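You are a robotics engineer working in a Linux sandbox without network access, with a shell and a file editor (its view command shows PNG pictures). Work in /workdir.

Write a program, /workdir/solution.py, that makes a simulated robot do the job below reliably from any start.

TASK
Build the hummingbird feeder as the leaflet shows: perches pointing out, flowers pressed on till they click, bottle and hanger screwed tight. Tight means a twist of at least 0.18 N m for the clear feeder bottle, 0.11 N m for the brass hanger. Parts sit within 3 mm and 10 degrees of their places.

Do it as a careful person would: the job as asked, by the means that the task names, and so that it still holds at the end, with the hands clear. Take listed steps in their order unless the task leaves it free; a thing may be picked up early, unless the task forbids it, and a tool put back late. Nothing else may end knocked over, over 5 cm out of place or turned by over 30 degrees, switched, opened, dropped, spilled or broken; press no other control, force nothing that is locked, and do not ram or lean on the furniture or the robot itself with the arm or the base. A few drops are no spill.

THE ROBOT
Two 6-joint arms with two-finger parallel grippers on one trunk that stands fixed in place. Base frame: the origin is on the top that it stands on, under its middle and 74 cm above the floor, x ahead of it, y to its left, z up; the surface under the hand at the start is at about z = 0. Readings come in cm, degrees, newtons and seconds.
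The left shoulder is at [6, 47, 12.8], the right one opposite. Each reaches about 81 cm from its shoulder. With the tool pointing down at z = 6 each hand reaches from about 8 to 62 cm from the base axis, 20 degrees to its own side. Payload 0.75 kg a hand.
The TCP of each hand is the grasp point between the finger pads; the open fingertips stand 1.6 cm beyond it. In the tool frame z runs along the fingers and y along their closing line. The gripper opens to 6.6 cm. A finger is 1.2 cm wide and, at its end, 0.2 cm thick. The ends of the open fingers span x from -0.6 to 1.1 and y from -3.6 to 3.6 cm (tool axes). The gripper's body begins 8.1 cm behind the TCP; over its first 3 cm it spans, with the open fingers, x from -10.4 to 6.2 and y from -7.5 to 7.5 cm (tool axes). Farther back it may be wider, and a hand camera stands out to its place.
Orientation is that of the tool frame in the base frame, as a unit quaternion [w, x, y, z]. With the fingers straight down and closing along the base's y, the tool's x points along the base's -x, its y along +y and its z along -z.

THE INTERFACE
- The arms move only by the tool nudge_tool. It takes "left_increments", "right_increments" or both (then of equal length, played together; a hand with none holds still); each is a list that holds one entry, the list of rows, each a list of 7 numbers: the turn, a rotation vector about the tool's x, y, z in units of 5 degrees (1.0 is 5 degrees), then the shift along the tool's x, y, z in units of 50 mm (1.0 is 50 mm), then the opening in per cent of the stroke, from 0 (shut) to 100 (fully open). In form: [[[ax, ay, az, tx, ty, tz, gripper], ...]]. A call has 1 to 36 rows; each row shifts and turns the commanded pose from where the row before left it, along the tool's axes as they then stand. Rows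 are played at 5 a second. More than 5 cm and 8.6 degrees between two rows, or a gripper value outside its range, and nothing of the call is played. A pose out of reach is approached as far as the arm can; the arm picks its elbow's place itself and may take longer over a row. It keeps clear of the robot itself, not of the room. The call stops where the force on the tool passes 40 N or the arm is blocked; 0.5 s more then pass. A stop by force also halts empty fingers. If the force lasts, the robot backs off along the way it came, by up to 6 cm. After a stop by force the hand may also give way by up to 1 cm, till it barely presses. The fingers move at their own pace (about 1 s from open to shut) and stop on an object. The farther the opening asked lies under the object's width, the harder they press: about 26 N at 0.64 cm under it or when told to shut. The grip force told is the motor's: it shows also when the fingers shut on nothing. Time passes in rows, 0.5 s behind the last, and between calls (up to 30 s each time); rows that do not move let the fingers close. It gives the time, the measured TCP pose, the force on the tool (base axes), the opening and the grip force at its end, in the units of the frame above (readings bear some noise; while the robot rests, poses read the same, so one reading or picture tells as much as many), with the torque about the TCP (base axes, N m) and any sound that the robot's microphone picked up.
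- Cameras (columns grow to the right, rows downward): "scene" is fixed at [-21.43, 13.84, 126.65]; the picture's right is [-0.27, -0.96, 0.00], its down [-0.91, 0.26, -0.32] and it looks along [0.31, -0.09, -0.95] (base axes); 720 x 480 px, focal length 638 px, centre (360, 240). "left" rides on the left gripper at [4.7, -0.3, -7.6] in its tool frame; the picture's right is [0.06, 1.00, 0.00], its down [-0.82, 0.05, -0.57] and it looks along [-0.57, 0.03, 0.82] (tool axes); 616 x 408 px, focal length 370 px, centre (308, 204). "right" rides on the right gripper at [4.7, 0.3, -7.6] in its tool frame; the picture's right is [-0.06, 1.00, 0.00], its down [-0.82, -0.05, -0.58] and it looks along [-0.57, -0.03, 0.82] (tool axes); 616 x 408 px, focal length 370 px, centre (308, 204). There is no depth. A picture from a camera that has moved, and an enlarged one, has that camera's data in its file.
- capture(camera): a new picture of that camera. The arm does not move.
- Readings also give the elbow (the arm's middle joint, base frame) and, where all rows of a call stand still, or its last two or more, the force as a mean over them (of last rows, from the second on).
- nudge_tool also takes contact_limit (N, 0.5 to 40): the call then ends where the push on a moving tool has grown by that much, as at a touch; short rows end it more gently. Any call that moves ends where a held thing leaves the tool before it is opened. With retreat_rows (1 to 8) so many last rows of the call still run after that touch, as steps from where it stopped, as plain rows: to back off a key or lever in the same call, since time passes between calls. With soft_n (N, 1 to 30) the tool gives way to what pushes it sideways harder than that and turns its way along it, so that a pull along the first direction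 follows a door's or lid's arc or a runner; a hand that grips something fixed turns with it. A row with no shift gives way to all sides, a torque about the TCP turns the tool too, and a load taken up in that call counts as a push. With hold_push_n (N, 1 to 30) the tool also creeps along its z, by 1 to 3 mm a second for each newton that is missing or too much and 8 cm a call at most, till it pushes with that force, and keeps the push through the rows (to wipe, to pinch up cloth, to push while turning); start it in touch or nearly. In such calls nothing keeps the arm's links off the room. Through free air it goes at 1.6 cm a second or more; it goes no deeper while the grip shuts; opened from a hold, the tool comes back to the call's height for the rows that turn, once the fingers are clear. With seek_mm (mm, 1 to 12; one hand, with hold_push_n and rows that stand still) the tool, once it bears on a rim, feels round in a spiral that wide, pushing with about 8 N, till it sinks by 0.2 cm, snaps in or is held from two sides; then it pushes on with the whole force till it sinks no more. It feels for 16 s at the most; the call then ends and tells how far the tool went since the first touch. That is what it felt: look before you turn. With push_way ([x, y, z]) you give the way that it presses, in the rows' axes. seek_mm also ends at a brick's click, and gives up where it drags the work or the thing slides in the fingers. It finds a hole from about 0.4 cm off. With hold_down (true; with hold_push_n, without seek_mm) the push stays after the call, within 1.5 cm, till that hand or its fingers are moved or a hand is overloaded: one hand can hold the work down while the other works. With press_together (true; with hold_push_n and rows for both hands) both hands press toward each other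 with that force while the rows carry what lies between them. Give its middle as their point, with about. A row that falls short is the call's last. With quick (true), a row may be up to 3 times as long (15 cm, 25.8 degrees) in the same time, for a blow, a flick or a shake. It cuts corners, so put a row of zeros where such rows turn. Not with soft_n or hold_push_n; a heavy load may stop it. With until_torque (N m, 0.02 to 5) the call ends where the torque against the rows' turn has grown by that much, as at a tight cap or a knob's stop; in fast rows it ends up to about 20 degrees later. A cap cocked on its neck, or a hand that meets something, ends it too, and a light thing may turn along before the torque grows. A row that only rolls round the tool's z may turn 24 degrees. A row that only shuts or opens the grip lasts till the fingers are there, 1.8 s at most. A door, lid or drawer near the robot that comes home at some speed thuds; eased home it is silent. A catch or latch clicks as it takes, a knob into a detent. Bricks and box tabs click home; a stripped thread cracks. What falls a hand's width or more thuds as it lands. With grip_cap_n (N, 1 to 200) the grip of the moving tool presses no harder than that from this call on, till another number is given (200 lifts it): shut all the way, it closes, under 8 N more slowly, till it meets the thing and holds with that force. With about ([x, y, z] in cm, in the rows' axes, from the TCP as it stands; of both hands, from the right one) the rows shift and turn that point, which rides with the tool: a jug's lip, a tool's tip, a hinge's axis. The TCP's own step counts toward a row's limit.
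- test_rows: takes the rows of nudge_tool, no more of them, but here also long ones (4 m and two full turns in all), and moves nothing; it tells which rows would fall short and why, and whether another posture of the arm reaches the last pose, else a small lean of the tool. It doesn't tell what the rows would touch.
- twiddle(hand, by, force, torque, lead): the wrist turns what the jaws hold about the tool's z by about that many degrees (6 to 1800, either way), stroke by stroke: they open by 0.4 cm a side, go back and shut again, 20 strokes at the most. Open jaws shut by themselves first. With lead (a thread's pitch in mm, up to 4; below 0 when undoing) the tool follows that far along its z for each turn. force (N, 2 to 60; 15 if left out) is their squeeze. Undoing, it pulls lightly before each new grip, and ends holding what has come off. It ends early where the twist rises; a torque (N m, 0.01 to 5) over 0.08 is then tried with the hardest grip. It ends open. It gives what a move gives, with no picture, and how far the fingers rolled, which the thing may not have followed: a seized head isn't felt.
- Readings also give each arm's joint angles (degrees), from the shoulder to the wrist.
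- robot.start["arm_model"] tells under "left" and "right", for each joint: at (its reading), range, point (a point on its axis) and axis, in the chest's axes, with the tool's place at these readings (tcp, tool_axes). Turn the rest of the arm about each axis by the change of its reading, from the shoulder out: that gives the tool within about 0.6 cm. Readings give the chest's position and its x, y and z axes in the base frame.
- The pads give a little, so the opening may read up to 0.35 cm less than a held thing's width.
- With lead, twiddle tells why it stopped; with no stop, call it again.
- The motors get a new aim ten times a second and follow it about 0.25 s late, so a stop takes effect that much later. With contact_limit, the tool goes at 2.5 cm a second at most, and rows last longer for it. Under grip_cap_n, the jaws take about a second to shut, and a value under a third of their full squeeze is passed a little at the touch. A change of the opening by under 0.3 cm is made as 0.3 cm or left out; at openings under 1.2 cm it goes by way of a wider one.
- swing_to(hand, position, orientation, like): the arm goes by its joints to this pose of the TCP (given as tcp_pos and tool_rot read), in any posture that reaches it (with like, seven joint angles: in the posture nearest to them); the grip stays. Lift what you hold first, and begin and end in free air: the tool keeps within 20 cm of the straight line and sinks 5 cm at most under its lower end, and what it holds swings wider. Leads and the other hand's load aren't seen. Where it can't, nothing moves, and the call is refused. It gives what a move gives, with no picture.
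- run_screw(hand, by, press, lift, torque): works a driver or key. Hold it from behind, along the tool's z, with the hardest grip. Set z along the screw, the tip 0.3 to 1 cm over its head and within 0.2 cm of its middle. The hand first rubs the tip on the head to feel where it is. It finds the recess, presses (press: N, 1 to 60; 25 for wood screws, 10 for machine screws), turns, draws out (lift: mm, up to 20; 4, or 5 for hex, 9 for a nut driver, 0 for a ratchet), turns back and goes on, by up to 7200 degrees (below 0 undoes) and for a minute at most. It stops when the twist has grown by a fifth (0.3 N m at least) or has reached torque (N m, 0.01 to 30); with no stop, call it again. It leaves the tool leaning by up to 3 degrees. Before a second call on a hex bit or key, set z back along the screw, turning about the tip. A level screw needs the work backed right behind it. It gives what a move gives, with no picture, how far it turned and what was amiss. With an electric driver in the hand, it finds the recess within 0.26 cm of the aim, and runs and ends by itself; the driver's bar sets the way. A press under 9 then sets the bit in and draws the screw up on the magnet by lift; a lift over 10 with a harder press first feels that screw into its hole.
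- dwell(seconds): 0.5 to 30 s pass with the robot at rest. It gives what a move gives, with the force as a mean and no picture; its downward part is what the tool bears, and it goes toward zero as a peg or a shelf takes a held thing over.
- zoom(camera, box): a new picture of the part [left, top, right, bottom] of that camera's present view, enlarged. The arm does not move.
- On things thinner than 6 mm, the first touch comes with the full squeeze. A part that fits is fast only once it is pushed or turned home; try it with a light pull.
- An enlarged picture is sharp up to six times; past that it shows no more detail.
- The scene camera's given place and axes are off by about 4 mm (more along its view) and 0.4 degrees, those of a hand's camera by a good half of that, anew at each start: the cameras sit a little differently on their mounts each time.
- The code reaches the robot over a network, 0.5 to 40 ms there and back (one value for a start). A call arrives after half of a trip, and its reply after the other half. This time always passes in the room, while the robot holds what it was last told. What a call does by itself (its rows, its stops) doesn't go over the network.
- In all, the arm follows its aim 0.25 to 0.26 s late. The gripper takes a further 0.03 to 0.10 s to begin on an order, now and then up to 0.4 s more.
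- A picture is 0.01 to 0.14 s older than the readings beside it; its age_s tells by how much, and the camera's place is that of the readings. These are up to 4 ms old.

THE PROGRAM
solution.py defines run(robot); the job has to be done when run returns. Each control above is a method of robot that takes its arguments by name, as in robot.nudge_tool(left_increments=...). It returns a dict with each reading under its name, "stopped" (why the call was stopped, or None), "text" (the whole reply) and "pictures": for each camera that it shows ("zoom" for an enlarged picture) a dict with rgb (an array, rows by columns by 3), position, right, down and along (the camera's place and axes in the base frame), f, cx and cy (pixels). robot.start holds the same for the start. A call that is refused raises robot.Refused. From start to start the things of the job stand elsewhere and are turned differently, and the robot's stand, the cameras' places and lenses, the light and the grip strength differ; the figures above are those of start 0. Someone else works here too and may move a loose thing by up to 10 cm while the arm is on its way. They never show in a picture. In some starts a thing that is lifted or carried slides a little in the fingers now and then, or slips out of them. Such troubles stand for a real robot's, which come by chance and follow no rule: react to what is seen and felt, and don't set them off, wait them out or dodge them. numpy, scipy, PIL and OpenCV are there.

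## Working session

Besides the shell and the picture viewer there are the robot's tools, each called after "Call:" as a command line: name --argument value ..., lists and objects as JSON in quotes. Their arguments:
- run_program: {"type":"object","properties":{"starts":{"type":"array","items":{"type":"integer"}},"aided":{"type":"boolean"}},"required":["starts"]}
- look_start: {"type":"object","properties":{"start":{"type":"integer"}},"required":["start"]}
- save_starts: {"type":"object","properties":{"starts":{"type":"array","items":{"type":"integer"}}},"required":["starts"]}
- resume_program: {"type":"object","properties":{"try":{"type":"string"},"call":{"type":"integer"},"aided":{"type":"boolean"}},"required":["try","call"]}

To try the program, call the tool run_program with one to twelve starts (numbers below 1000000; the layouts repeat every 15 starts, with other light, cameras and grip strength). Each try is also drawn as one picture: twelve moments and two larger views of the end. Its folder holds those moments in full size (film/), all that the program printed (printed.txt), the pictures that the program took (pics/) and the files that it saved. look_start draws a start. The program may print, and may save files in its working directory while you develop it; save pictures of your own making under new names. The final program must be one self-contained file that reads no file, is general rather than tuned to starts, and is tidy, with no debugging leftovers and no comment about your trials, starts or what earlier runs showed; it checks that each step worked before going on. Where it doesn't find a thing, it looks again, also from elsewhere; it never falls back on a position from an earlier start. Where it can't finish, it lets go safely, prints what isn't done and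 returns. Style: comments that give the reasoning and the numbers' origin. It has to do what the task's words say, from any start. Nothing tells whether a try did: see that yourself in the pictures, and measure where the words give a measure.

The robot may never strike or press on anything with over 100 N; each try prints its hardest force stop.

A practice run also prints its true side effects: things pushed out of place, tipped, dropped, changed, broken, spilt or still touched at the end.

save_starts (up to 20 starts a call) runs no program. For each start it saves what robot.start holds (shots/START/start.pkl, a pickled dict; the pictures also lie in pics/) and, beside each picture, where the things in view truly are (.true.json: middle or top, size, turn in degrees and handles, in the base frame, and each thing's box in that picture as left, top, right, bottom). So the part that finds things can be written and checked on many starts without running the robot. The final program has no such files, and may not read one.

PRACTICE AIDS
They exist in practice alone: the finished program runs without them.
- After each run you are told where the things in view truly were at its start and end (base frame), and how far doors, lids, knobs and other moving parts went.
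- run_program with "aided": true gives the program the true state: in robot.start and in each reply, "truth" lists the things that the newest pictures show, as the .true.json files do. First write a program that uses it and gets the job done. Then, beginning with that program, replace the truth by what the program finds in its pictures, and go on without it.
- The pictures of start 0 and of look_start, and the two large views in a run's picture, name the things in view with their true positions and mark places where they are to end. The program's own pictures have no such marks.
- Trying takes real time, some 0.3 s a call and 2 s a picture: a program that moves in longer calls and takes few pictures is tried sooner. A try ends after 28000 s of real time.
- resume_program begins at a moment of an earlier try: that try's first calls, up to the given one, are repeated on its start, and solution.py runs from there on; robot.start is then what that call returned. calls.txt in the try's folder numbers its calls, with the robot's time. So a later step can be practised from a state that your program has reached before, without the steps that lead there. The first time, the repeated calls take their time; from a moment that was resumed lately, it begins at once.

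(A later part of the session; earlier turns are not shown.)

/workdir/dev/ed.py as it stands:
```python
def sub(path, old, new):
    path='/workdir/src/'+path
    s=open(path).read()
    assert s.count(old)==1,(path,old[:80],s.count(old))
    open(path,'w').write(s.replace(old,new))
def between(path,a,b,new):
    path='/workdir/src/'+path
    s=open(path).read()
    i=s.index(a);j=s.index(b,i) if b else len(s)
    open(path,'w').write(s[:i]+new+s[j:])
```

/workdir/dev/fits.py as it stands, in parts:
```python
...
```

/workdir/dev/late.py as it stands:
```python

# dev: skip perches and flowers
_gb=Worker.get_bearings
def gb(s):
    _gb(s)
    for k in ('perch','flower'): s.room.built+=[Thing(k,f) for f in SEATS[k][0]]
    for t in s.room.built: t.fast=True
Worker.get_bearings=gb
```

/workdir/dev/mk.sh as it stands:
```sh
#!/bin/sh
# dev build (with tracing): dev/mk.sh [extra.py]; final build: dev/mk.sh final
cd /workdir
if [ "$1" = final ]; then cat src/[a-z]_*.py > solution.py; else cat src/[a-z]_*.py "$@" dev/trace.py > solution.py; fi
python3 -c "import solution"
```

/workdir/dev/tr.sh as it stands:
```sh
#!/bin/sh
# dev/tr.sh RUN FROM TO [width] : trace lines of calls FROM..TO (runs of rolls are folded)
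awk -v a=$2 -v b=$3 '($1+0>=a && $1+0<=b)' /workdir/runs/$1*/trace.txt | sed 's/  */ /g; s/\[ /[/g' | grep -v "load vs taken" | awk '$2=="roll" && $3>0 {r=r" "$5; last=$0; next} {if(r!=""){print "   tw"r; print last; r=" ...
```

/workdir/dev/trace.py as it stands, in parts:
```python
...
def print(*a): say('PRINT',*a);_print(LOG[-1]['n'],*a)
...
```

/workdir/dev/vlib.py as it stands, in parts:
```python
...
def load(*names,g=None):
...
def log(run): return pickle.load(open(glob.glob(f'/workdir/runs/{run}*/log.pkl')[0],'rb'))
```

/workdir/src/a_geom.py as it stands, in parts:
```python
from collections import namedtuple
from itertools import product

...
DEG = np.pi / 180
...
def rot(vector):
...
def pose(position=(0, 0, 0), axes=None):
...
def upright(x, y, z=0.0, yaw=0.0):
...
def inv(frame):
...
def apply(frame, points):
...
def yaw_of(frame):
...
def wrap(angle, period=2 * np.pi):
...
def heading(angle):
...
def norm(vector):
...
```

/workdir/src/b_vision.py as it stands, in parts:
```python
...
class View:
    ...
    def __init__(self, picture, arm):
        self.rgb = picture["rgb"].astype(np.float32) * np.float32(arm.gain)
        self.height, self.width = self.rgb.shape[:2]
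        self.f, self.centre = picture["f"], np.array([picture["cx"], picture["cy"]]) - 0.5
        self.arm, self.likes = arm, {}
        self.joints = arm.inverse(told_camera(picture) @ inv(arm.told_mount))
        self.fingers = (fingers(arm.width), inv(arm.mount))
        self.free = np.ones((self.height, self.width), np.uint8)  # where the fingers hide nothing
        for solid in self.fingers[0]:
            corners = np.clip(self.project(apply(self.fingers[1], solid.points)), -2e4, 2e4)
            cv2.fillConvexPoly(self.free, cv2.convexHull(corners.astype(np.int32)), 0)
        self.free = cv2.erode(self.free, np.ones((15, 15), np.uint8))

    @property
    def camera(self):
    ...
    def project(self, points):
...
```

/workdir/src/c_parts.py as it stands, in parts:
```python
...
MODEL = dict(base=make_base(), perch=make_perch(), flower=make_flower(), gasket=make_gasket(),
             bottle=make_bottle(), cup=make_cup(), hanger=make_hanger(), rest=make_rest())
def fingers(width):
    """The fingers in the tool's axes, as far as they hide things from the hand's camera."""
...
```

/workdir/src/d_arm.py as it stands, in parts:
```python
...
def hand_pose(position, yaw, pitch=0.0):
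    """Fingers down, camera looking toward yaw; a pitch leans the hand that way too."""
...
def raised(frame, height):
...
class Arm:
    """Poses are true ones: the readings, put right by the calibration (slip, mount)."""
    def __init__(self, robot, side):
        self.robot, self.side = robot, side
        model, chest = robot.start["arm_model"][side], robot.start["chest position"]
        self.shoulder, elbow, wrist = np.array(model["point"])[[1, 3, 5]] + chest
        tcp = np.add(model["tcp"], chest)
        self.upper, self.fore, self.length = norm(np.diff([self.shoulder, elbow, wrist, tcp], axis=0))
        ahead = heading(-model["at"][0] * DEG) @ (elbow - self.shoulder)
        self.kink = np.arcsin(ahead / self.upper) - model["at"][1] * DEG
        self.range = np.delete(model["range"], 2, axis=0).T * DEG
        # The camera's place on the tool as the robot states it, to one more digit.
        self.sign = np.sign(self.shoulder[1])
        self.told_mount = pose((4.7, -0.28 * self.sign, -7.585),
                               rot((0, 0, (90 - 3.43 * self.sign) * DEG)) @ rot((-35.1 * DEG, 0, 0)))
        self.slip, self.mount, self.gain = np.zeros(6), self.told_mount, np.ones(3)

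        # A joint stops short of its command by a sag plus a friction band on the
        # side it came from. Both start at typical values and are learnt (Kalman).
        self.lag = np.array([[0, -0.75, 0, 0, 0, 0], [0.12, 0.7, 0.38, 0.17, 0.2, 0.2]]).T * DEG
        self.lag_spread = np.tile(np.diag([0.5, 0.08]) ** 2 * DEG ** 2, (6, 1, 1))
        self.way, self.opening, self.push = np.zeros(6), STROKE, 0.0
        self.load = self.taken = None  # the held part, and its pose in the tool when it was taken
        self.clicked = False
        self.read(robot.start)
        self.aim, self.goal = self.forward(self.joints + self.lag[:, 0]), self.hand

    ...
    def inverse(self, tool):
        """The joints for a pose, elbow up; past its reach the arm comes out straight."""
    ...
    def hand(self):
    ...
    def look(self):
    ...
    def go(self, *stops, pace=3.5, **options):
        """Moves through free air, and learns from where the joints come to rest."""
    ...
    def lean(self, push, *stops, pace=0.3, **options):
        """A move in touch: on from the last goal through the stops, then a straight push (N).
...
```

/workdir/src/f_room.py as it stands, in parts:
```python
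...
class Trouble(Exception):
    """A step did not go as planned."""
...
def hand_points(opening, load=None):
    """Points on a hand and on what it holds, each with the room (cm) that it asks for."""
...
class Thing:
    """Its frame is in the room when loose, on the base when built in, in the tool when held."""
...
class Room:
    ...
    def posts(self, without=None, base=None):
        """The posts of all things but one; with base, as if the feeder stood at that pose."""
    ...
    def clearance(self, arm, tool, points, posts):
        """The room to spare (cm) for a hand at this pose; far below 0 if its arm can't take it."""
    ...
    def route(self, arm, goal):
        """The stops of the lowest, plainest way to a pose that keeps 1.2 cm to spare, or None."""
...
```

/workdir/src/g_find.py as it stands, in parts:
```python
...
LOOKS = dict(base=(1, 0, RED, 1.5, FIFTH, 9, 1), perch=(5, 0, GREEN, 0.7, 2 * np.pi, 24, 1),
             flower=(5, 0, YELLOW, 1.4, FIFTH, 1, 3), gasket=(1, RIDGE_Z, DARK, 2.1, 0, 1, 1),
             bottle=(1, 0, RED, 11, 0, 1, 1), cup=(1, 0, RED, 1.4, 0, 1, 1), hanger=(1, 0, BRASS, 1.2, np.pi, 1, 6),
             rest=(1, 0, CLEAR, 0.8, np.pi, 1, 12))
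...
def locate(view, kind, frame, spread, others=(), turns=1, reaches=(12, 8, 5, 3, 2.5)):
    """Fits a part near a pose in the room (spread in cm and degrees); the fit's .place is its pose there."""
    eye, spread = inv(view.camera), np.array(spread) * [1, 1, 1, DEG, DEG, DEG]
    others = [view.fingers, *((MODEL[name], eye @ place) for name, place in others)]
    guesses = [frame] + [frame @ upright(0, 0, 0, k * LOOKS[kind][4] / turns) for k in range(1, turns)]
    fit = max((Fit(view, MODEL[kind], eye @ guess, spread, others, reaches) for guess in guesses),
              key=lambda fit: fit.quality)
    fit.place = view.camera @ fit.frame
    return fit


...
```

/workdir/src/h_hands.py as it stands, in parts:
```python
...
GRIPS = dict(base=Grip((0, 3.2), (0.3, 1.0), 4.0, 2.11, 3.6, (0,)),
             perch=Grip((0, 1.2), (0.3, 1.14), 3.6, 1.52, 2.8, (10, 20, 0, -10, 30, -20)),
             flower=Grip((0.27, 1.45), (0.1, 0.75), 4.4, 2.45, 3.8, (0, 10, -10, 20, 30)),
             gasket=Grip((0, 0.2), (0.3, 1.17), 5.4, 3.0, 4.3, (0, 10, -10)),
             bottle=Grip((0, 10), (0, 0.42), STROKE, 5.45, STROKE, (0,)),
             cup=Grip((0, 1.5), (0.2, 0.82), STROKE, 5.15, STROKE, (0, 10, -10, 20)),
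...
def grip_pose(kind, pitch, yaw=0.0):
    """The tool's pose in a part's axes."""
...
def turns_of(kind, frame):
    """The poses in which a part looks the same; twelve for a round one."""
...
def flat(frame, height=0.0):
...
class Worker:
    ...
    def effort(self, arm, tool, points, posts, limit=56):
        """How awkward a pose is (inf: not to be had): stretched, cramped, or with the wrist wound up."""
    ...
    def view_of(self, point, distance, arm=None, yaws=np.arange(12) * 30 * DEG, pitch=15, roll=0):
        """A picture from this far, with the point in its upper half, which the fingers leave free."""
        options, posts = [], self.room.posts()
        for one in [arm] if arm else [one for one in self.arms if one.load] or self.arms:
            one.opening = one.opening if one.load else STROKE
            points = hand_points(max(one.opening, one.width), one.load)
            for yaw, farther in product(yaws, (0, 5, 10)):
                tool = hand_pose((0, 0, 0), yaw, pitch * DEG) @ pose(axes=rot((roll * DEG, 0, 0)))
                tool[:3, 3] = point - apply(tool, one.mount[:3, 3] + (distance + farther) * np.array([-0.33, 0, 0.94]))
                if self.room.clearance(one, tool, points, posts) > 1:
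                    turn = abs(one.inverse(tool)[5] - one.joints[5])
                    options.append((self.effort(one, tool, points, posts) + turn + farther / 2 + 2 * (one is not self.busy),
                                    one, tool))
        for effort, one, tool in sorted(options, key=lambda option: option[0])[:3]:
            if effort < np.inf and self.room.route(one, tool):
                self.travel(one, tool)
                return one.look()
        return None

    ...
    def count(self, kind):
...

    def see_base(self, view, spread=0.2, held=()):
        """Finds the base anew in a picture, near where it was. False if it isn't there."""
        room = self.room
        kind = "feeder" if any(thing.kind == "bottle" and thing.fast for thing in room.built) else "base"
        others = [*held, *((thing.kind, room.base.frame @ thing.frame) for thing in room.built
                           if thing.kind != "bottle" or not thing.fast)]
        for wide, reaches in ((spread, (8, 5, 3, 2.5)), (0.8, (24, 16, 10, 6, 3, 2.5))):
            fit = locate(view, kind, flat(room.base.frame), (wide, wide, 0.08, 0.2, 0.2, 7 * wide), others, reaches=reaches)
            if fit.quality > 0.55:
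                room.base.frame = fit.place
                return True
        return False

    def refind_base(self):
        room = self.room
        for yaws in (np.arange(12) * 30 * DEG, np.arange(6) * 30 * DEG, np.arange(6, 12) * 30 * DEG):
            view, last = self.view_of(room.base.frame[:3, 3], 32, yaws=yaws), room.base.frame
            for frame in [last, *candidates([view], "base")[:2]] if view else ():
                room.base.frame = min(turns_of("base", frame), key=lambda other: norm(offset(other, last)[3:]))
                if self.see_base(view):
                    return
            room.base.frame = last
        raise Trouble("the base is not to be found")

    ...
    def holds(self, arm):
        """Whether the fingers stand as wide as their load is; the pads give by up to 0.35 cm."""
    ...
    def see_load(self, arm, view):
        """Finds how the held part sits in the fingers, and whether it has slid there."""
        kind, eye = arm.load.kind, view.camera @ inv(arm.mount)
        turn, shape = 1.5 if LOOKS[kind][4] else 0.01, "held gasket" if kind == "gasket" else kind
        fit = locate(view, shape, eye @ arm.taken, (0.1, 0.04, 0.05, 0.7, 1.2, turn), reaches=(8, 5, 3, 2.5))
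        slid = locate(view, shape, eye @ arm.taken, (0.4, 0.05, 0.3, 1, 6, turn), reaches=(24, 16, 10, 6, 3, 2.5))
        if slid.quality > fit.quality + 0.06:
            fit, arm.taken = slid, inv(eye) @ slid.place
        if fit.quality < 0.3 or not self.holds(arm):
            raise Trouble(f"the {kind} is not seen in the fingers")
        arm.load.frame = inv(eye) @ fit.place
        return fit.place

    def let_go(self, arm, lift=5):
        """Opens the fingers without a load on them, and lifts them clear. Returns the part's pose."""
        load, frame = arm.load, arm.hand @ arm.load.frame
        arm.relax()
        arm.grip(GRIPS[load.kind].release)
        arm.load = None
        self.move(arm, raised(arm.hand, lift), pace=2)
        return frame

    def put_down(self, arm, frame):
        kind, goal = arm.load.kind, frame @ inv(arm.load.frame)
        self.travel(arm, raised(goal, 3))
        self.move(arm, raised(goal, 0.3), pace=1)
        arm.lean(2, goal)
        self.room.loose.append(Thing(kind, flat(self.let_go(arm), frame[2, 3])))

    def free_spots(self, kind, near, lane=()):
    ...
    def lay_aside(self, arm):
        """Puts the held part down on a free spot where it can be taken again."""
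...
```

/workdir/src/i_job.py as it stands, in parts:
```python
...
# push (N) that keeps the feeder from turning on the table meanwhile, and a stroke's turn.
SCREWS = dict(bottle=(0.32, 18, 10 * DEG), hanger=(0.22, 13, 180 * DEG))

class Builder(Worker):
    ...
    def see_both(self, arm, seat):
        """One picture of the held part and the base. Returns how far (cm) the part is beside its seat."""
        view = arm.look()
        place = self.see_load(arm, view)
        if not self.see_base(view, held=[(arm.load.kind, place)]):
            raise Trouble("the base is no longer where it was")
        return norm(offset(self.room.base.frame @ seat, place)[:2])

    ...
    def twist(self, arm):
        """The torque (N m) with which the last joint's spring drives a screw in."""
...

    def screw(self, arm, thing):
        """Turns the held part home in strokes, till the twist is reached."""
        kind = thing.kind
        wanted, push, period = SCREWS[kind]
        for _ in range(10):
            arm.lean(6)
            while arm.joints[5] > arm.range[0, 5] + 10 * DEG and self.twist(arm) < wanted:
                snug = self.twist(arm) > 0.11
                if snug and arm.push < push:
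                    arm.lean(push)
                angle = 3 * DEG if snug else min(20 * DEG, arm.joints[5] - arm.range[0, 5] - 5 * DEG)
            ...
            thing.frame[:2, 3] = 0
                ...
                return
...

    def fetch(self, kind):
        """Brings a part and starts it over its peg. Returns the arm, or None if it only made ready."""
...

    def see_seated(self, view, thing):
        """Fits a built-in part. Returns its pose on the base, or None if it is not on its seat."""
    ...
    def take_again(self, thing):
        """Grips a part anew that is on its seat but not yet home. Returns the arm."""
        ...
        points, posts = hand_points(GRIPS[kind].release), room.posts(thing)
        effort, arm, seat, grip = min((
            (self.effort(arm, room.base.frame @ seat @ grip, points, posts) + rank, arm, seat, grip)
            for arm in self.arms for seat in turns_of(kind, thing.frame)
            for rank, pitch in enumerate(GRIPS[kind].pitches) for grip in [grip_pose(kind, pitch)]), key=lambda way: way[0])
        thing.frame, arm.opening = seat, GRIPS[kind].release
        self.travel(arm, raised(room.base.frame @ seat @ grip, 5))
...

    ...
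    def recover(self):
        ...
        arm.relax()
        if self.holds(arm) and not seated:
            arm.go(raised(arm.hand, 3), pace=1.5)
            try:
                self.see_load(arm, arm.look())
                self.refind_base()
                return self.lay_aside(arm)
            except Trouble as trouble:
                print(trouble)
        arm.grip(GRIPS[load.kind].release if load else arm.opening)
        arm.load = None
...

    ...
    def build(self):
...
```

```bash
cd /workdir; dev/tr.sh 023_start1 0 60 220 | grep -v "^ \|Trace" | cut -c1-200 | tail -32; dev/tr.sh 023_start0 200 335 130 | grep -v "travel\|find\|   tw\|lean\|grip\|roll" | head -50
```

```text
28 fit base q0.95 [0.3 -0.3 0.5 -2.5 -0.9 2.8]
28 fit base q0.95 [0. 0. -0. -0. -0.1 -0. ]
28 fit base q0.12 [-0.7 6.8 -8.6 -2.6 1.3 1.3]
28 fit base q0.05 [-0.6 4.1 -2.8 -0.1 0.3 -0.1]
28 calib [0.4 0.7 0.5 0.7 0.4 0.4] [17.19 4.94] [array([1.3, 0. , 0.3, -3.7, 1.5, -1.5]), array([0.6, -0.3, 0.2, -2.8, 0.5, -0.7])]
28 find perch (16.0 23.5 q0.99) (31.6 18.3 q0.98) (17.3 30.9 q0.98) (10.1 33.2 q0.97) (33.7 26.8 q0.97)
28 find flower (2.4 14.6 q0.92) (1.3 30.5 q0.83) (9.2 23.1 q0.78) (2.8 24.5 q0.75) (-1.9 21.7 q0.56)
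28 find gasket (-0.9 -15.2 q0.94)
28 fit rest q0.92 [3.5 -4. -0.1 -0. -0. -19.2]
28 find bottle (29.4 -15.2 q0.94)
28 find cup (22.3 -24.7 q1.00)
28 find hanger (3.2 -29.1 q0.94)
29 travel left p[17.9 3.5 12.3] e[3.3 1.5 -0.2] F[-4.2 11.1 -1.8] w6.61 yaw 55
30 fit base q0.99 [-2.8 -0.2 0.6 -0.3 0.2 2.2]
30 fit base q0.98 [0. 0. 0. -0. -0. 0.]
31 travel left p[19.7 6.7 11.8] e[1.5 -0.2 -2.5] F[5. -11.3 -1. ] w6.61 yaw -9
32 fit base q0.97 [-2.8 2. 1.1 -0. 0. 2.3]
32 fit base q0.97 [0. 0. 0. 0. 0. -0.]
33 travel left p[16.8 8.4 12.1] e[-0.1 1.5 0.9] F[3.3 -10.9 0.3] w6.61 yaw -75
34 fit base q0.97 [2.9 2.2 0.7 0. -0.1 2.2]
34 fit base q0.08 [-4.6 -2.6 8.2 0.2 -0.3 0.2]
34 fit base q0.98 [-0. 0. 0. 0. 0. -0.]
35 travel left p[14.7 4.6 12.1] e[-0.9 0.4 -1.3] F[-0.1 10.3 -2.3] w6.61 yaw -142
36 fit base q0.98 [-0.3 1.2 0.8 -0.2 -0.2 2. ]
36 fit base q0.98 [-0. 0. 0. 0. -0. 0.]
37 travel left p[17.2 2.5 12.2] e[-1.1 0.1 -0.1] F[-2.8 12. -3. ] w6.61 yaw -205
38 fit base q0.98 [0.6 -1.5 0.7 -0.4 -0.1 2.1]
38 fit base q0.98 [0. -0. 0. -0. -0. 0.]
38 calib [0.7 0.6 1. 0.4 0.5 0.4 1.1 1.2 1.1 1.1 1.3] [17.24 4.97] [array([1.2, 0.2, -0.2, -3.7, 1.9, -1.6]), array([0.6, -0.3, 0.2, -2.8, 0.5, -0.7])]
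<run_path>.Trouble: the pictures of the base do not agree

38 END cpu 19
208 fit base q0.10 [1.3 -0.1 -0.1 0. 0. 0. ]
208 fit base q0.46 [1.6 13.2 0.2 -0. -0. 4.8]
208 PRINT the base is no longer where it was
208 RECOVER
213 fit base q0.06 [-0.6 0.5 -0. -0. -0. -0. ]
213 fit base q0.85 [1.3 12.8 -0.1 0. -0. 12.7]
213 ADD bottle cpu 41
215 fit base q0.94 [0.7 -0.4 -0.1 0. -0. 0. ]
215 fit bottle q0.87 [0.1 -0.2 0. 0.6 0.1 0. ]
219 approach x3 p[17.1 -1.3 13. ] e[1. 0. -0.1] F[-0.4 -4.4 0.3] w6.60
229 fit base q0.44 [1.1 1.6 0.2 -0. 0. 0. ]
229 fit base q0.46 [0.9 2.2 0.2 -0. -0. -0.1]
229 PRINT the base is no longer where it was
229 RECOVER
234 fit base q0.64 [-0.1 2.5 -0.2 -0. -0. -0.1]
234 ADD bottle cpu 43
236 fit base q0.80 [1.3 -0.3 -0. -0. -0. -0. ]
236 fit bottle q0.89 [0.1 -0. -0.2 0.3 0.1 0. ]
238 approach x1 p[16.8 -1.4 13. ] e[0.8 -0.1 -0.2] F[-0.3 0.7 4.1] w6.57
247 fit base q0.45 [-0.9 0.9 -0. -0. -0. 0. ]
247 fit base q0.42 [-1.3 2.3 0.1 0. -0. 0. ]
247 PRINT the base is no longer where it was
247 RECOVER
252 fit base q0.54 [-2.1 2.9 -0.1 -0. -0. -0.1]
252 fit base q0.54 [-2.1 2.9 -0.1 -0. -0. -2.5]
252 fit base q0.99 [1. 0. -0.1 -0. -0. -2.7]
252 ADD bottle cpu 46
254 fit base q0.94 [0.8 -0.2 -0.4 0. 0. -0.2]
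254 fit bottle q0.84 [0.4 -0.2 -0.5 0.4 0.3 0. ]
257 approach x2 p[16.6 -1.7 12.9] e[-0. -0. -0.3] F[0.2 1.9 4.4] w6.57
266 fit base q0.76 [0.4 -1.2 0.3 -0. 0. -0. ]
266 fit bottle q0.79 [0.4 -0.9 0.3 -0.1 -0. -0. ]
266 ADD cup cpu 47
266 TAKE cup right [17.42 -24.14] pitch 0
268 fit cup q0.87 [0.2 -0.6 -2.8 0. 0.1 0. ]
270 approach x1 p[17.6 -23.9 2. ] e[0.4 0.4 0. ] F[0.1 1.2 5.1] w6.60
273 fit cup q0.84 [0.7 -0.3 0.8 0.3 0.5 0. ]
273 fit cup q0.84 [0.6 -0.4 0.9 0.2 0.6 0. ]
275 fit cup q0.71 [0.9 -0.2 0.5 0.4 0.1 -0. ]
275 fit cup q0.72 [0.7 -0.2 0.9 0.4 0.6 0. ]
275 fit feeder q0.47 [-0.2 -0.4 -0. 0. -0.1 -0. ]
275 fit feeder q0.44 [-0.3 -0.4 0. -0. -0.1 -0.6]
275 PRINT the base is no longer where it was
275 RECOVER
278 fit cup q0.73 [0.9 -0.2 0.6 0.5 0.2 -0. ]
278 fit cup q0.73 [0.8 -0.2 0.8 0.5 0.4 -0. ]
280 fit feeder q0.17 [-0.3 1.3 -0.2 0. 0.1 -0.2]
280 fit feeder q0.16 [-0.3 1.3 -0.2 0. 0.1 -0.4]
280 fit feeder q0.23 [-0.1 -1. -0.2 0. 0.1 1.2]
280 fit feeder q0.23 [-0.1 -1.1 -0.2 0. 0.1 1.3]
```

```bash
cd /workdir; dev/tr.sh 023_start0 281 345 130 | grep -v "travel\|find\|   tw\|roll" | head -24;dev/tr.sh 023_start0 455 492 130 | grep -v "travel\|find\|   tw\|roll" | head -30; cd dev; python fits.py 023_start0 3 229 247 275 280 463 483
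```

```text
282 fit feeder q0.19 [-0.4 1.1 0.1 -0. -0.1 -0. ]
282 fit feeder q0.18 [-0.4 1.1 0.1 0. -0.1 -0.2]
282 fit feeder q0.22 [-0. -1.3 -0. 0. -0. 0.3]
282 fit feeder q0.25 [-0. -1.3 -0. 0. -0. 1.7]
282 fit feeder q0.04 [0.4 -0.6 -0. 0. 0. 0. ]
282 fit feeder q0.04 [0.3 -4.3 0. 0. 0. -0.1]
284 fit feeder q0.16 [-0.3 1.2 -0.1 0. 0.1 -0.1]
284 fit feeder q0.15 [-0.3 1.3 -0.1 0. 0.1 -1. ]
284 fit feeder q0.23 [-0.1 -1.1 -0.1 -0. 0.1 1.3]
284 fit feeder q0.22 [-0.1 -1.1 -0.1 -0. 0.1 1.4]
284 fit feeder q0.04 [-0.3 -0.8 0. 0. -0. -0. ]
284 fit feeder q0.06 [-8.1 -3.6 0. 0. -0. 1.4]
284 PRINT the base is not to be found
285 !! None heard: thud
285 grip 6.6 w 6.6 0.1
286 SEARCH cup [16.31 -1.4 21.11]
291 fit feeder q0.67 [0.4 1. 0.1 0.1 -0.1 0. ]
291 ADD cup cpu 57
291 TAKE cup left [-3.1 7.95] pitch 20
296 fit cup q0.97 [1.6 0.5 -2.2 -0. 0. 0. ]
298 approach x1 p[-3.5 8.6 1.9] e[-0.3 1.3 -0.6] F[-1.3 -2.1 5.2] w6.60
299 grip 0 w 5.27 25.5
301 fit cup q0.74 [-0.4 -0. 1. 0.1 -0.5 -0. ]
301 fit cup q0.75 [-0.5 -0. 1.1 0.1 -0.1 0. ]
461 grip 4.0 w 3.97 0.1
463 fit feeder q0.15 [0.4 -0. -0. -0. 0. 0. ]
463 fit feeder q0.28 [-2.6 13.1 0. -0. 0. -12.4]
463 PRINT the base is no longer where it was
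463 RECOVER
465 grip 4.0 w 3.97 0.1
468 fit feeder q0.07 [0. -0.7 -0. 0. -0. 0. ]
468 fit feeder q0.50 [6.4 13.3 -0.3 0. 0. -19.4]
468 fit feeder q0.94 [0.8 0.2 0. -0. -0. 1.4]
468 ADD hanger cpu 70
470 fit feeder q0.95 [0.6 -0.2 0.1 0. -0. -0.3]
470 fit hanger q0.40 [-0.2 -0.4 -0.3 -0.1 -0. -2.4]
473 approach x2 p[15.3 -2.3 17.9] e[-0.7 0.5 0.2] F[-0.3 2. 3.7] w3.97
474 grip 0 w 2.29 26.4
475 lean 6 p[15.3 -2.3 17.8] e[-0.7 0.4 -0.3] F[-2.12 -6.63 6. ] w2.29
477 lean 13 p[15.3 -2.3 17.8] e[-0.7 0.4 -0.7] F[-0.54 -3.21 12.78] w2.29
481 grip 4.0 w 3.94 0.0
483 fit feeder q0.05 [-0.1 0.8 0. -0. -0. 0. ]
483 fit feeder q0.38 [3.6 7.2 0.2 -0. 0. -0. ]
483 PRINT the base is no longer where it was
483 RECOVER
485 grip 4.0 w 3.94 0.1
488 fit feeder q0.46 [3.8 7.8 -0.1 -0. 0. 0. ]
488 fit feeder q0.87 [3.9 8. -0.1 0. 0. -18.3]
488 ADD hanger cpu 73
490 fit feeder q0.93 [-0.5 -0.8 0.1 0.1 -0.1 -0.1]
490 fit hanger q0.24 [0.4 -1.1 1.6 0.4 0.1 2.8]
490 PRINT the hanger is not on its seat
490 RECOVER
492 grip 4.0 w 3.94 0.0
```

View /workdir/dev/m1.png

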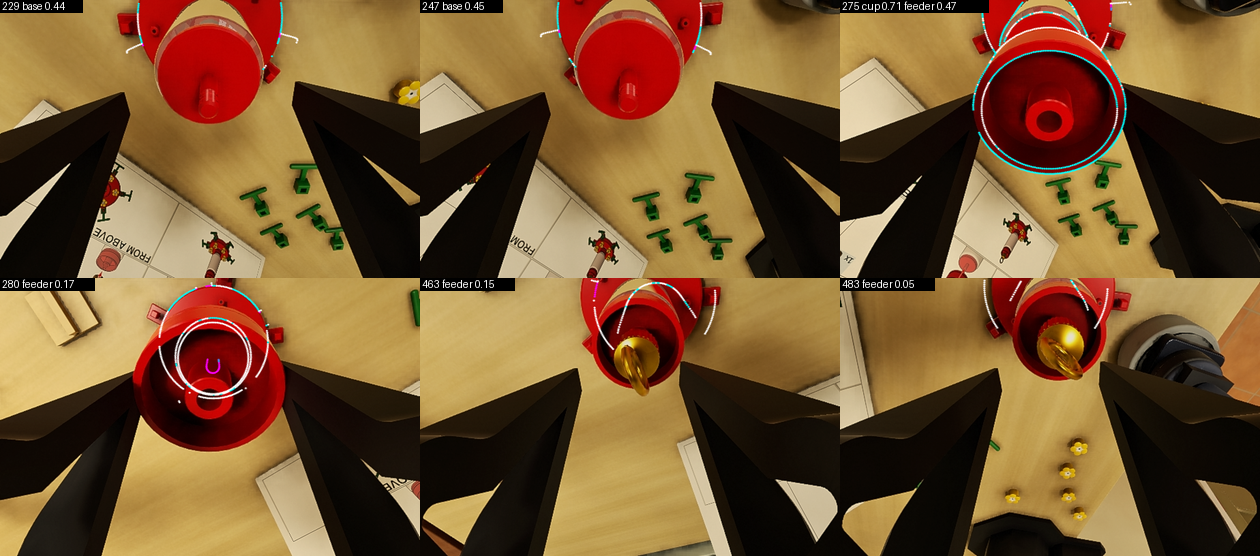

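```bash
cd /workdir/dev; cat > replay.py <<'EOF'
# replay(run, upto) -> Builder in the state it had when asking for call upto+1 (code must make the same calls)
from vlib import *
load('a','b','c','d','e','f','g','h','i',g=globals())
class Done(BaseException): pass
class Fake:
    Refused=ValueError
    def __init__(s,L,upto): s.L=L;s.n=0;s.start=L[0]['r'];s.upto=upto
    def __getattr__(s,name):
        def f(**kw):
            if s.n>=min(s.upto,len(s.L)-1): raise Done
            s.n+=1;e=s.L[s.n];assert e['call']==name,(s.n,name)
            r=dict(e['r']);r['pictures']={k:dict(p,rgb=cv2.imdecode(p['rgb'],1)) for k,p in r.get('pictures',{}).items()}
            return r
        return f
def replay(run,upto):
    B=Builder(Fake(log(run),upto))
    try: B.build()
    except Done: pass
    except Trouble as t: print('trouble',t)
    return B
def restore(run,n):
    """state from the snapshot at an ADD"""
    L=log(run);B=Builder(Fake(L,0));S=L[n]['room'];T=lambda x:x and Thing(*x);R=B.room
    R.base,R.rest,R.leaflet=T(S['base']),T(S['rest']),S['leaflet'];R.loose=[T(x) for x in S['loose']];R.built=[T(x) for x in S['built']]
    for t in R.built: t.fast=True
    for A,s in zip(B.arms,S['arms']):
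        A.__dict__.update(s)
        if A.side==S['busy']: B.busy=A
    return B
EOF
cat > t2.py <<'EOF'
from replay import *
B=replay('023_start1',38);R=B.room;A=B.arms[1];pts=hand_points(6.6);posts=R.posts()
print(R.leaflet[:3,3],yaw_of(R.leaflet)/DEG,A.hand[:3,3],R.clearance(A,A.hand,pts,posts))
point=R.base.frame[:3,3];bearing = np.arctan2(*(point - A.shoulder)[1::-1])
for turn, pitch, roll in ((130, 5, -8), (65, 20, 8), (0, -5, 0), (-65, 20, -8), (-130, 5, 8)):
  for far in (0,5):
    tool = hand_pose((0, 0, 0), bearing + A.sign * turn * DEG, pitch * DEG) @ pose(axes=rot((roll * DEG, 0, 0)))
    tool[:3, 3] = point - apply(tool, A.mount[:3, 3] + (21 + far) * np.array([-0.33, 0, 0.94]))
    print(turn,far,tool[:3,3].round(1),'%.1f'%norm((tool[:3, 3] - A.length * tool[:3, 2] - A.shoulder)[:2]),(A.inverse(tool)/DEG).round(),R.clearance(A,tool,pts,posts),B.effort(A,tool,pts,posts),R.route(A,tool) is not None)
EOF
python t2.py
```

```text
trouble the pictures of the base do not agree
[ 38.85 -11.35   0.  ] -1.3 [ 29.59 -46.35  30.05] -10.0
130 0 [14.9  4.8 12.1] 49.3 [ -81.  118.  -20.    2.   72. -134.] -10.0 inf False
130 5 [13.6  5.4 16.9] 49.7 [ -83.  118.  -29.    2.   82. -135.] -10.0 inf False
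65 0 [18.8  6.8 12.1] 60.9 [-72. 152. -78. -15. 123. -64.] -10.0 inf False
65 5 [18.7  7.4 17.1] 61.5 [-72. 148. -78. -16. 127. -66.] -10.0 inf False
0 0 [16.8  1.6 11.9] 48.0 [-77. 115. -15.  -0.  75.   0.] -10.0 inf False
0 5 [16.3 -0.4 16.4] 46.0 [-77. 110. -15.  -0.  80.   0.] -10.0 inf False
-65 0 [16.9  7.7 12.1] 61.4 [-83. 152. -78.  15. 123.  65.] -10.0 inf False
-65 5 [17.3  8.2 17. ] 62.0 [-83. 148. -78.  16. 126.  66.] -10.0 inf False
-130 0 [19.   4.3 12.2] 49.7 [-75. 119. -21.  -2.  73. 133.] -10.0 inf False
-130 5 [20.4  4.3 17. ] 50.1 [-74. 119. -31.  -2.  82. 135.] -10.0 inf False
```

```bash
cd /workdir/dev; cat > t3.py <<'EOF'
from replay import *
import types
for n in range(15):
    s=pickle.load(open(f'/workdir/shots/{n}/start.pkl','rb'));rob=types.SimpleNamespace(start=s)
    out=[]
    for side in ('left','right'):
        A=Arm(rob,side);m=s['arm_model'][side]
        out.append('%s k%.1f %s %s d%s'%(side[0],A.kink/DEG,np.round([A.upper,A.fore,A.length],1),np.round(m['at']).astype(int),np.abs(A.joints/DEG-np.delete(s[side+'_joint angles'],2)).max().round(1)))
    print(n,*out)
L=log('023_start1');m=L[0]['r']['arm_model']['right'];print(m['at'],m['point'],L[0]['r']['right_tcp_pos'])
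EOF
python t3.py
```

```text
0 l k11.2 [30.6 30.  20. ] [ 30 -13   0 100   0  93  30] d0.1 r k11.2 [30.6 30.  20. ] [ 0 -4  0 99  0 85  0] d0.2
1 l k11.2 [30.6 30.  20. ] [ 6 -9  0 96  0 94  6] d0.1 r k-78.0 [30.6 30.  20. ] [ 64  46   0  20   0 115  64] d128.6
2 l k11.2 [30.6 30.  20. ] [  0 -15   0 103   0  93   0] d0.1 r k11.2 [30.6 30.  20. ] [ 0 -4  0 99  0 85  0] d0.2
3 l k11.2 [30.6 30.  20. ] [ 14 -12   0  87   0 105  14] d0.1 r k11.2 [30.6 30.  20. ] [ 0 -4  0 99  0 85  0] d0.2
4 l k11.2 [30.6 30.  20. ] [ 3 -3  0 86  0 98  3] d0.1 r k11.2 [30.6 30.  20. ] [ 0 -4  0 99  0 85  0] d0.5
5 l k11.2 [30.6 30.  20. ] [ -1 -17   0 103   0  95  -1] d0.2 r k11.2 [30.6 30.  20. ] [ 0 -4  0 99  0 85  0] d0.4
6 l k11.2 [30.6 30.  20. ] [ 29 -22   0 100   0 103  29] d0.1 r k11.2 [30.6 30.  20. ] [ 0 -4  0 99  0 85  0] d0.2
7 l k11.2 [30.6 30.  20. ] [ 25 -21   0  90   0 111  25] d0.1 r k11.2 [30.6 30.  20. ] [ 0 -4  0 99  0 85  0] d0.3
8 l k11.2 [30.6 30.  20. ] [ 0 -3  0 86  0 99  0] d0.0 r k10.9 [30.6 30.  20. ] [15 -8  0 90  0 99 15] d29.8
9 l k11.2 [30.6 30.  20. ] [ -2 -17   0 101   0  97  -2] d0.1 r k11.2 [30.6 30.  20. ] [ 0 -4  0 99  0 85  0] d0.2
10 l k11.2 [30.6 30.  20. ] [ 19 -10   0  98   0  93  19] d0.1 r k11.2 [30.6 30.  20. ] [ 0 -4  0 99  0 85  0] d0.2
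11 l k11.2 [30.6 30.  20. ] [  9 -14   0  95   0 100   9] d0.0 r k11.2 [30.6 30.  20. ] [ 0 -4  0 99  0 85  0] d0.2
12 l k11.2 [30.6 30.  20. ] [ 26 -22   0 102   0 100  26] d0.1 r k11.2 [30.6 30.  20. ] [ 0 -4  0 99  0 85  0] d0.4
13 l k11.2 [30.6 30.  20. ] [ 19 -23   0 100   0 104  19] d0.1 r k11.2 [30.6 30.  20. ] [ 0 -4  0 99  0 85  0] d0.4
14 l k11.2 [30.6 30.  20. ] [ 36 -13   0  82   0 112  36] d0.1 r k11.2 [30.6 30.  20. ] [ 0 -4  0 99  0 85  0] d0.2
[64.33, 46.22, 0.0, 20.04, 0.07, 114.62, 64.15] [[6.0, -47.0, -4.8], [6.0, -47.0, 0.0], [6.0, -47.0, 0.0], [17.17, -23.76, 16.46], [25.1, -7.26, 24.51], [29.06, 0.99, 28.54], [28.98, 0.85, 18.06]] [28.94, 0.72, 21.38]
```

```bash
cd /workdir/dev; python - <<'EOF'
from ed import *
sub('d_arm.py','''        ahead = heading(-model["at"][0] * DEG) @ (elbow - self.shoulder)
''','''        ahead = heading(np.arctan2(*(wrist - self.shoulder)[1::-1])) @ (elbow - self.shoulder)
''')
# the held part hides things too
sub('b_vision.py','''        self.fingers = (fingers(arm.width), inv(arm.mount))
        self.free = np.ones((self.height, self.width), np.uint8)  # where the fingers hide nothing
        for solid in self.fingers[0]:
            corners = np.clip(self.project(apply(self.fingers[1], solid.points)), -2e4, 2e4)
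            cv2.fillConvexPoly(self.free, cv2.convexHull(corners.astype(np.int32)), 0)
''','''        self.fingers = (fingers(arm.width), inv(arm.mount))
        self.load = [(MODEL[arm.load.kind], inv(arm.mount) @ arm.load.frame)] if arm.load else []
        self.free = np.ones((self.height, self.width), np.uint8)  # where fingers and load hide nothing
        for solids, frame in (self.fingers, *self.load):
            for solid in solids:
                corners = np.clip(self.project(apply(frame, solid.points)), -2e4, 2e4)
                cv2.fillConvexPoly(self.free, cv2.convexHull(corners.astype(np.int32)), 0)
''')
sub('g_find.py','''    others = [view.fingers, *((MODEL[name], eye @ place) for name, place in others)]
''','''    others = [view.fingers, *view.load, *((MODEL[name], eye @ place) for name, place in others)]
''')
sub('h_hands.py','''        fit = locate(view, shape, eye @ arm.taken, (0.1,''','''        view.load = []
        fit = locate(view, shape, eye @ arm.taken, (0.1,''')
sub('h_hands.py','''        arm.load.frame = inv(eye) @ fit.place
''','''        arm.load.frame, view.load = inv(eye) @ fit.place, [(MODEL[shape], fit.frame)]
''')
sub('i_job.py','self.see_base(view, held=[(arm.load.kind, place)])','self.see_base(view)')
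sub('h_hands.py','''one.mount[:3, 3] + (distance + farther) * np.array([-0.33, 0, 0.94]))''','''one.mount[:3, 3] + (distance + farther) * sight)''')
sub('h_hands.py','''            for yaw, farther in product(yaws, (0, 5, 10)):
''','''            sight = np.array([-0.3, 0.42, 0.86] if one.load else [-0.33, 0, 0.94])  # past the load, if any
            for yaw, farther in product(yaws, (0, 5, 10)):
''')
between('h_hands.py','    def see_base(','    def refind_base','''    def see_base(self, view):
        """Finds the base anew in a picture, near where it was. False if it isn't there."""
        room = self.room
        bottles = [thing for thing in room.built if thing.kind == "bottle"]
        whole = [thing for thing in bottles if thing.fast]
        others = [(thing.kind, room.base.frame @ thing.frame) for thing in room.built if thing not in whole]
        # Screwing may have spun it, but by then it looks the same every fifth of a turn.
        for wide, reaches in ((0.2, (8, 5, 3, 2.5)), (0.8, (24, 16, 10, 6, 3, 2.5))):
            fits = [locate(view, "feeder" if whole else "base", flat(room.base.frame) @ turn,
                           (wide, wide, 0.08, 0.2, 0.2, 5 if bottles else 7 * wide),
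                           [(kind, room.base.frame @ turn @ inv(room.base.frame) @ frame) for kind, frame in others],
                           reaches=reaches)
                    for angle in (range(-36, 36, 12) if bottles else [0]) for turn in [upright(0, 0, 0, angle * DEG)]]
            fit = max(fits, key=lambda fit: fit.quality)
            if fit.quality > 0.55:
                room.base.frame = fit.place
                return True
        return False

''')
between('i_job.py','    def screw(','    def fetch','''    def stroke(self, arm, thing, push, angle, limit, steps):
        """Turns a screw in by steps, under a push. Returns the twists; two in a row at the limit end it."""
        arm.lean(push)
        twists = []
        while len(twists) < steps and arm.joints[5] - angle > arm.range[0, 5] + 3 * DEG:
            if not arm.roll(angle) or not self.holds(arm):
                raise Trouble(f"the {thing.kind} can't be turned")
            twists.append(self.twist(arm))
            thing.frame = upright(0, 0, thing.frame[2, 3], yaw_of(inv(self.room.base.frame) @ arm.hand @ arm.load.frame))
            if twists[-1] > limit + 0.04 or min([0, *twists][-2:]) > limit:
                break
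        return twists

    def screw(self, arm, thing):
        """Runs a screw down and tightens it, with a new grip by sight for each stroke.

        The push lends the feeder the friction on the table that bears the twist. Under
        a light one it spins before the thread comes to harm, so those steps can be long.
        """
        wanted, push = SCREWS[thing.kind]
        snug = False
        for _ in range(12):
            if snug:
                twists = self.stroke(arm, thing, push, 4 * DEG, wanted, 12)
                if sum(twist > wanted for twist in twists) >= 2 or max(twists) > wanted + 0.04:
                    return
                push = min(push + 3, 26)
            else:
                twists = self.stroke(arm, thing, 6, 20 * DEG, 0.09, 18)
            snug = max([0, *twists[-2:]]) > 0.09 and (len(twists) < 2 or min(twists[-2:]) > 0.09 or twists[-1] > 0.13)
            self.let_go(arm)
            arm = self.take_again(thing)
        raise Trouble(f"the {thing.kind} does not get tight")

''')
sub('i_job.py','SCREWS = dict(bottle=(0.32, 18, 10 * DEG), hanger=(0.22, 13, 180 * DEG))','SCREWS = dict(bottle=(0.30, 20), hanger=(0.21, 15))')
sub('i_job.py','''        effort, arm, seat, grip = min((
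            (self.effort(arm, room.base.frame @ seat @ grip, points, posts) + rank, arm, seat, grip)
            for arm in self.arms for seat in turns_of(kind, thing.frame)
            for rank, pitch in enumerate(GRIPS[kind].pitches) for grip in [grip_pose(kind, pitch)]), key=lambda way: way[0])
''','''        ways = []
        for arm, seat, (rank, pitch) in product(self.arms, turns_of(kind, thing.frame), enumerate(GRIPS[kind].pitches)):
            grip = grip_pose(kind, pitch)
            tool = room.base.frame @ seat @ grip
            # A screw is taken with the wrist wound back, but short of its stop, for a long stroke.
            wound = wrap(arm.inverse(tool)[5] + 20 * DEG) * (kind in SCREWS)
            ways.append((self.effort(arm, tool, points, posts) + rank - wound + 3 * (arm is not self.busy), arm, seat, grip))
        _, arm, seat, grip = min(ways, key=lambda way: way[0])
''')
sub('i_job.py','''        self.let_go(arm)
        seen = self.see_seated(arm.look(), thing)''','''        arm = self.busy
        self.let_go(arm)
        seen = self.see_seated(arm.look(), thing)''')
between('i_job.py','        if self.holds(arm) and not seated:','        arm.grip(GRIPS[load','''        if self.holds(arm) and not seated:
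            arm.go(raised(arm.hand, 3), pace=1.5)
            with suppress(Trouble):
                self.see_load(arm, arm.look())
            with suppress(Trouble):
                self.refind_base()
            if self.holds(arm):
                self.lay_aside(arm)
''')
sub('a_geom.py','from itertools','from contextlib import suppress\nfrom itertools')
EOF
cd ..; dev/mk.sh dev/late.py; python dev/t3.py 2>&1 | sed -n '2p;9p'; sed -n '/def recover/,/def missing/p' src/i_job.py
```

```text
1 l k11.2 [30.6 30.  20. ] [ 6 -9  0 96  0 94  6] d0.1 r k11.2 [30.6 30.  20. ] [ 64  46   0  20   0 115  64] d128.6
8 l k11.2 [30.6 30.  20. ] [ 0 -3  0 86  0 99  0] d0.0 r k11.2 [30.6 30.  20. ] [15 -8  0 90  0 99 15] d29.8
    def recover(self):
        """Gets the hand clear and empty after a trouble, and looks how things now stand."""
        arm, room = self.busy, self.room
        if arm is None:
            return
        load, near, seated = arm.load, arm.hand[:3, 3], bool(room.built) and not room.built[-1].fast
        arm.relax()
        if self.holds(arm) and not seated:
            arm.go(raised(arm.hand, 3), pace=1.5)
            with suppress(Trouble):
                self.see_load(arm, arm.look())
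            with suppress(Trouble):
                self.refind_base()
            if self.holds(arm):
                self.lay_aside(arm)
        arm.grip(GRIPS[load.kind].release if load else arm.opening)
        arm.load = None
        arm.go(raised(arm.hand, 5), pace=2)
        if load and not seated:
            self.search(load.kind, near)
        self.refind_base()

    def missing(self, kind):
```

```bash
cd /workdir/dev; python - <<'EOF'
from ed import *
sub('i_job.py','        if load and not seated:\n','        if load and self.count(load.kind) < LOOKS[load.kind][0]:\n')
EOF
cd ..; dev/mk.sh
```

```text
(no output)
```

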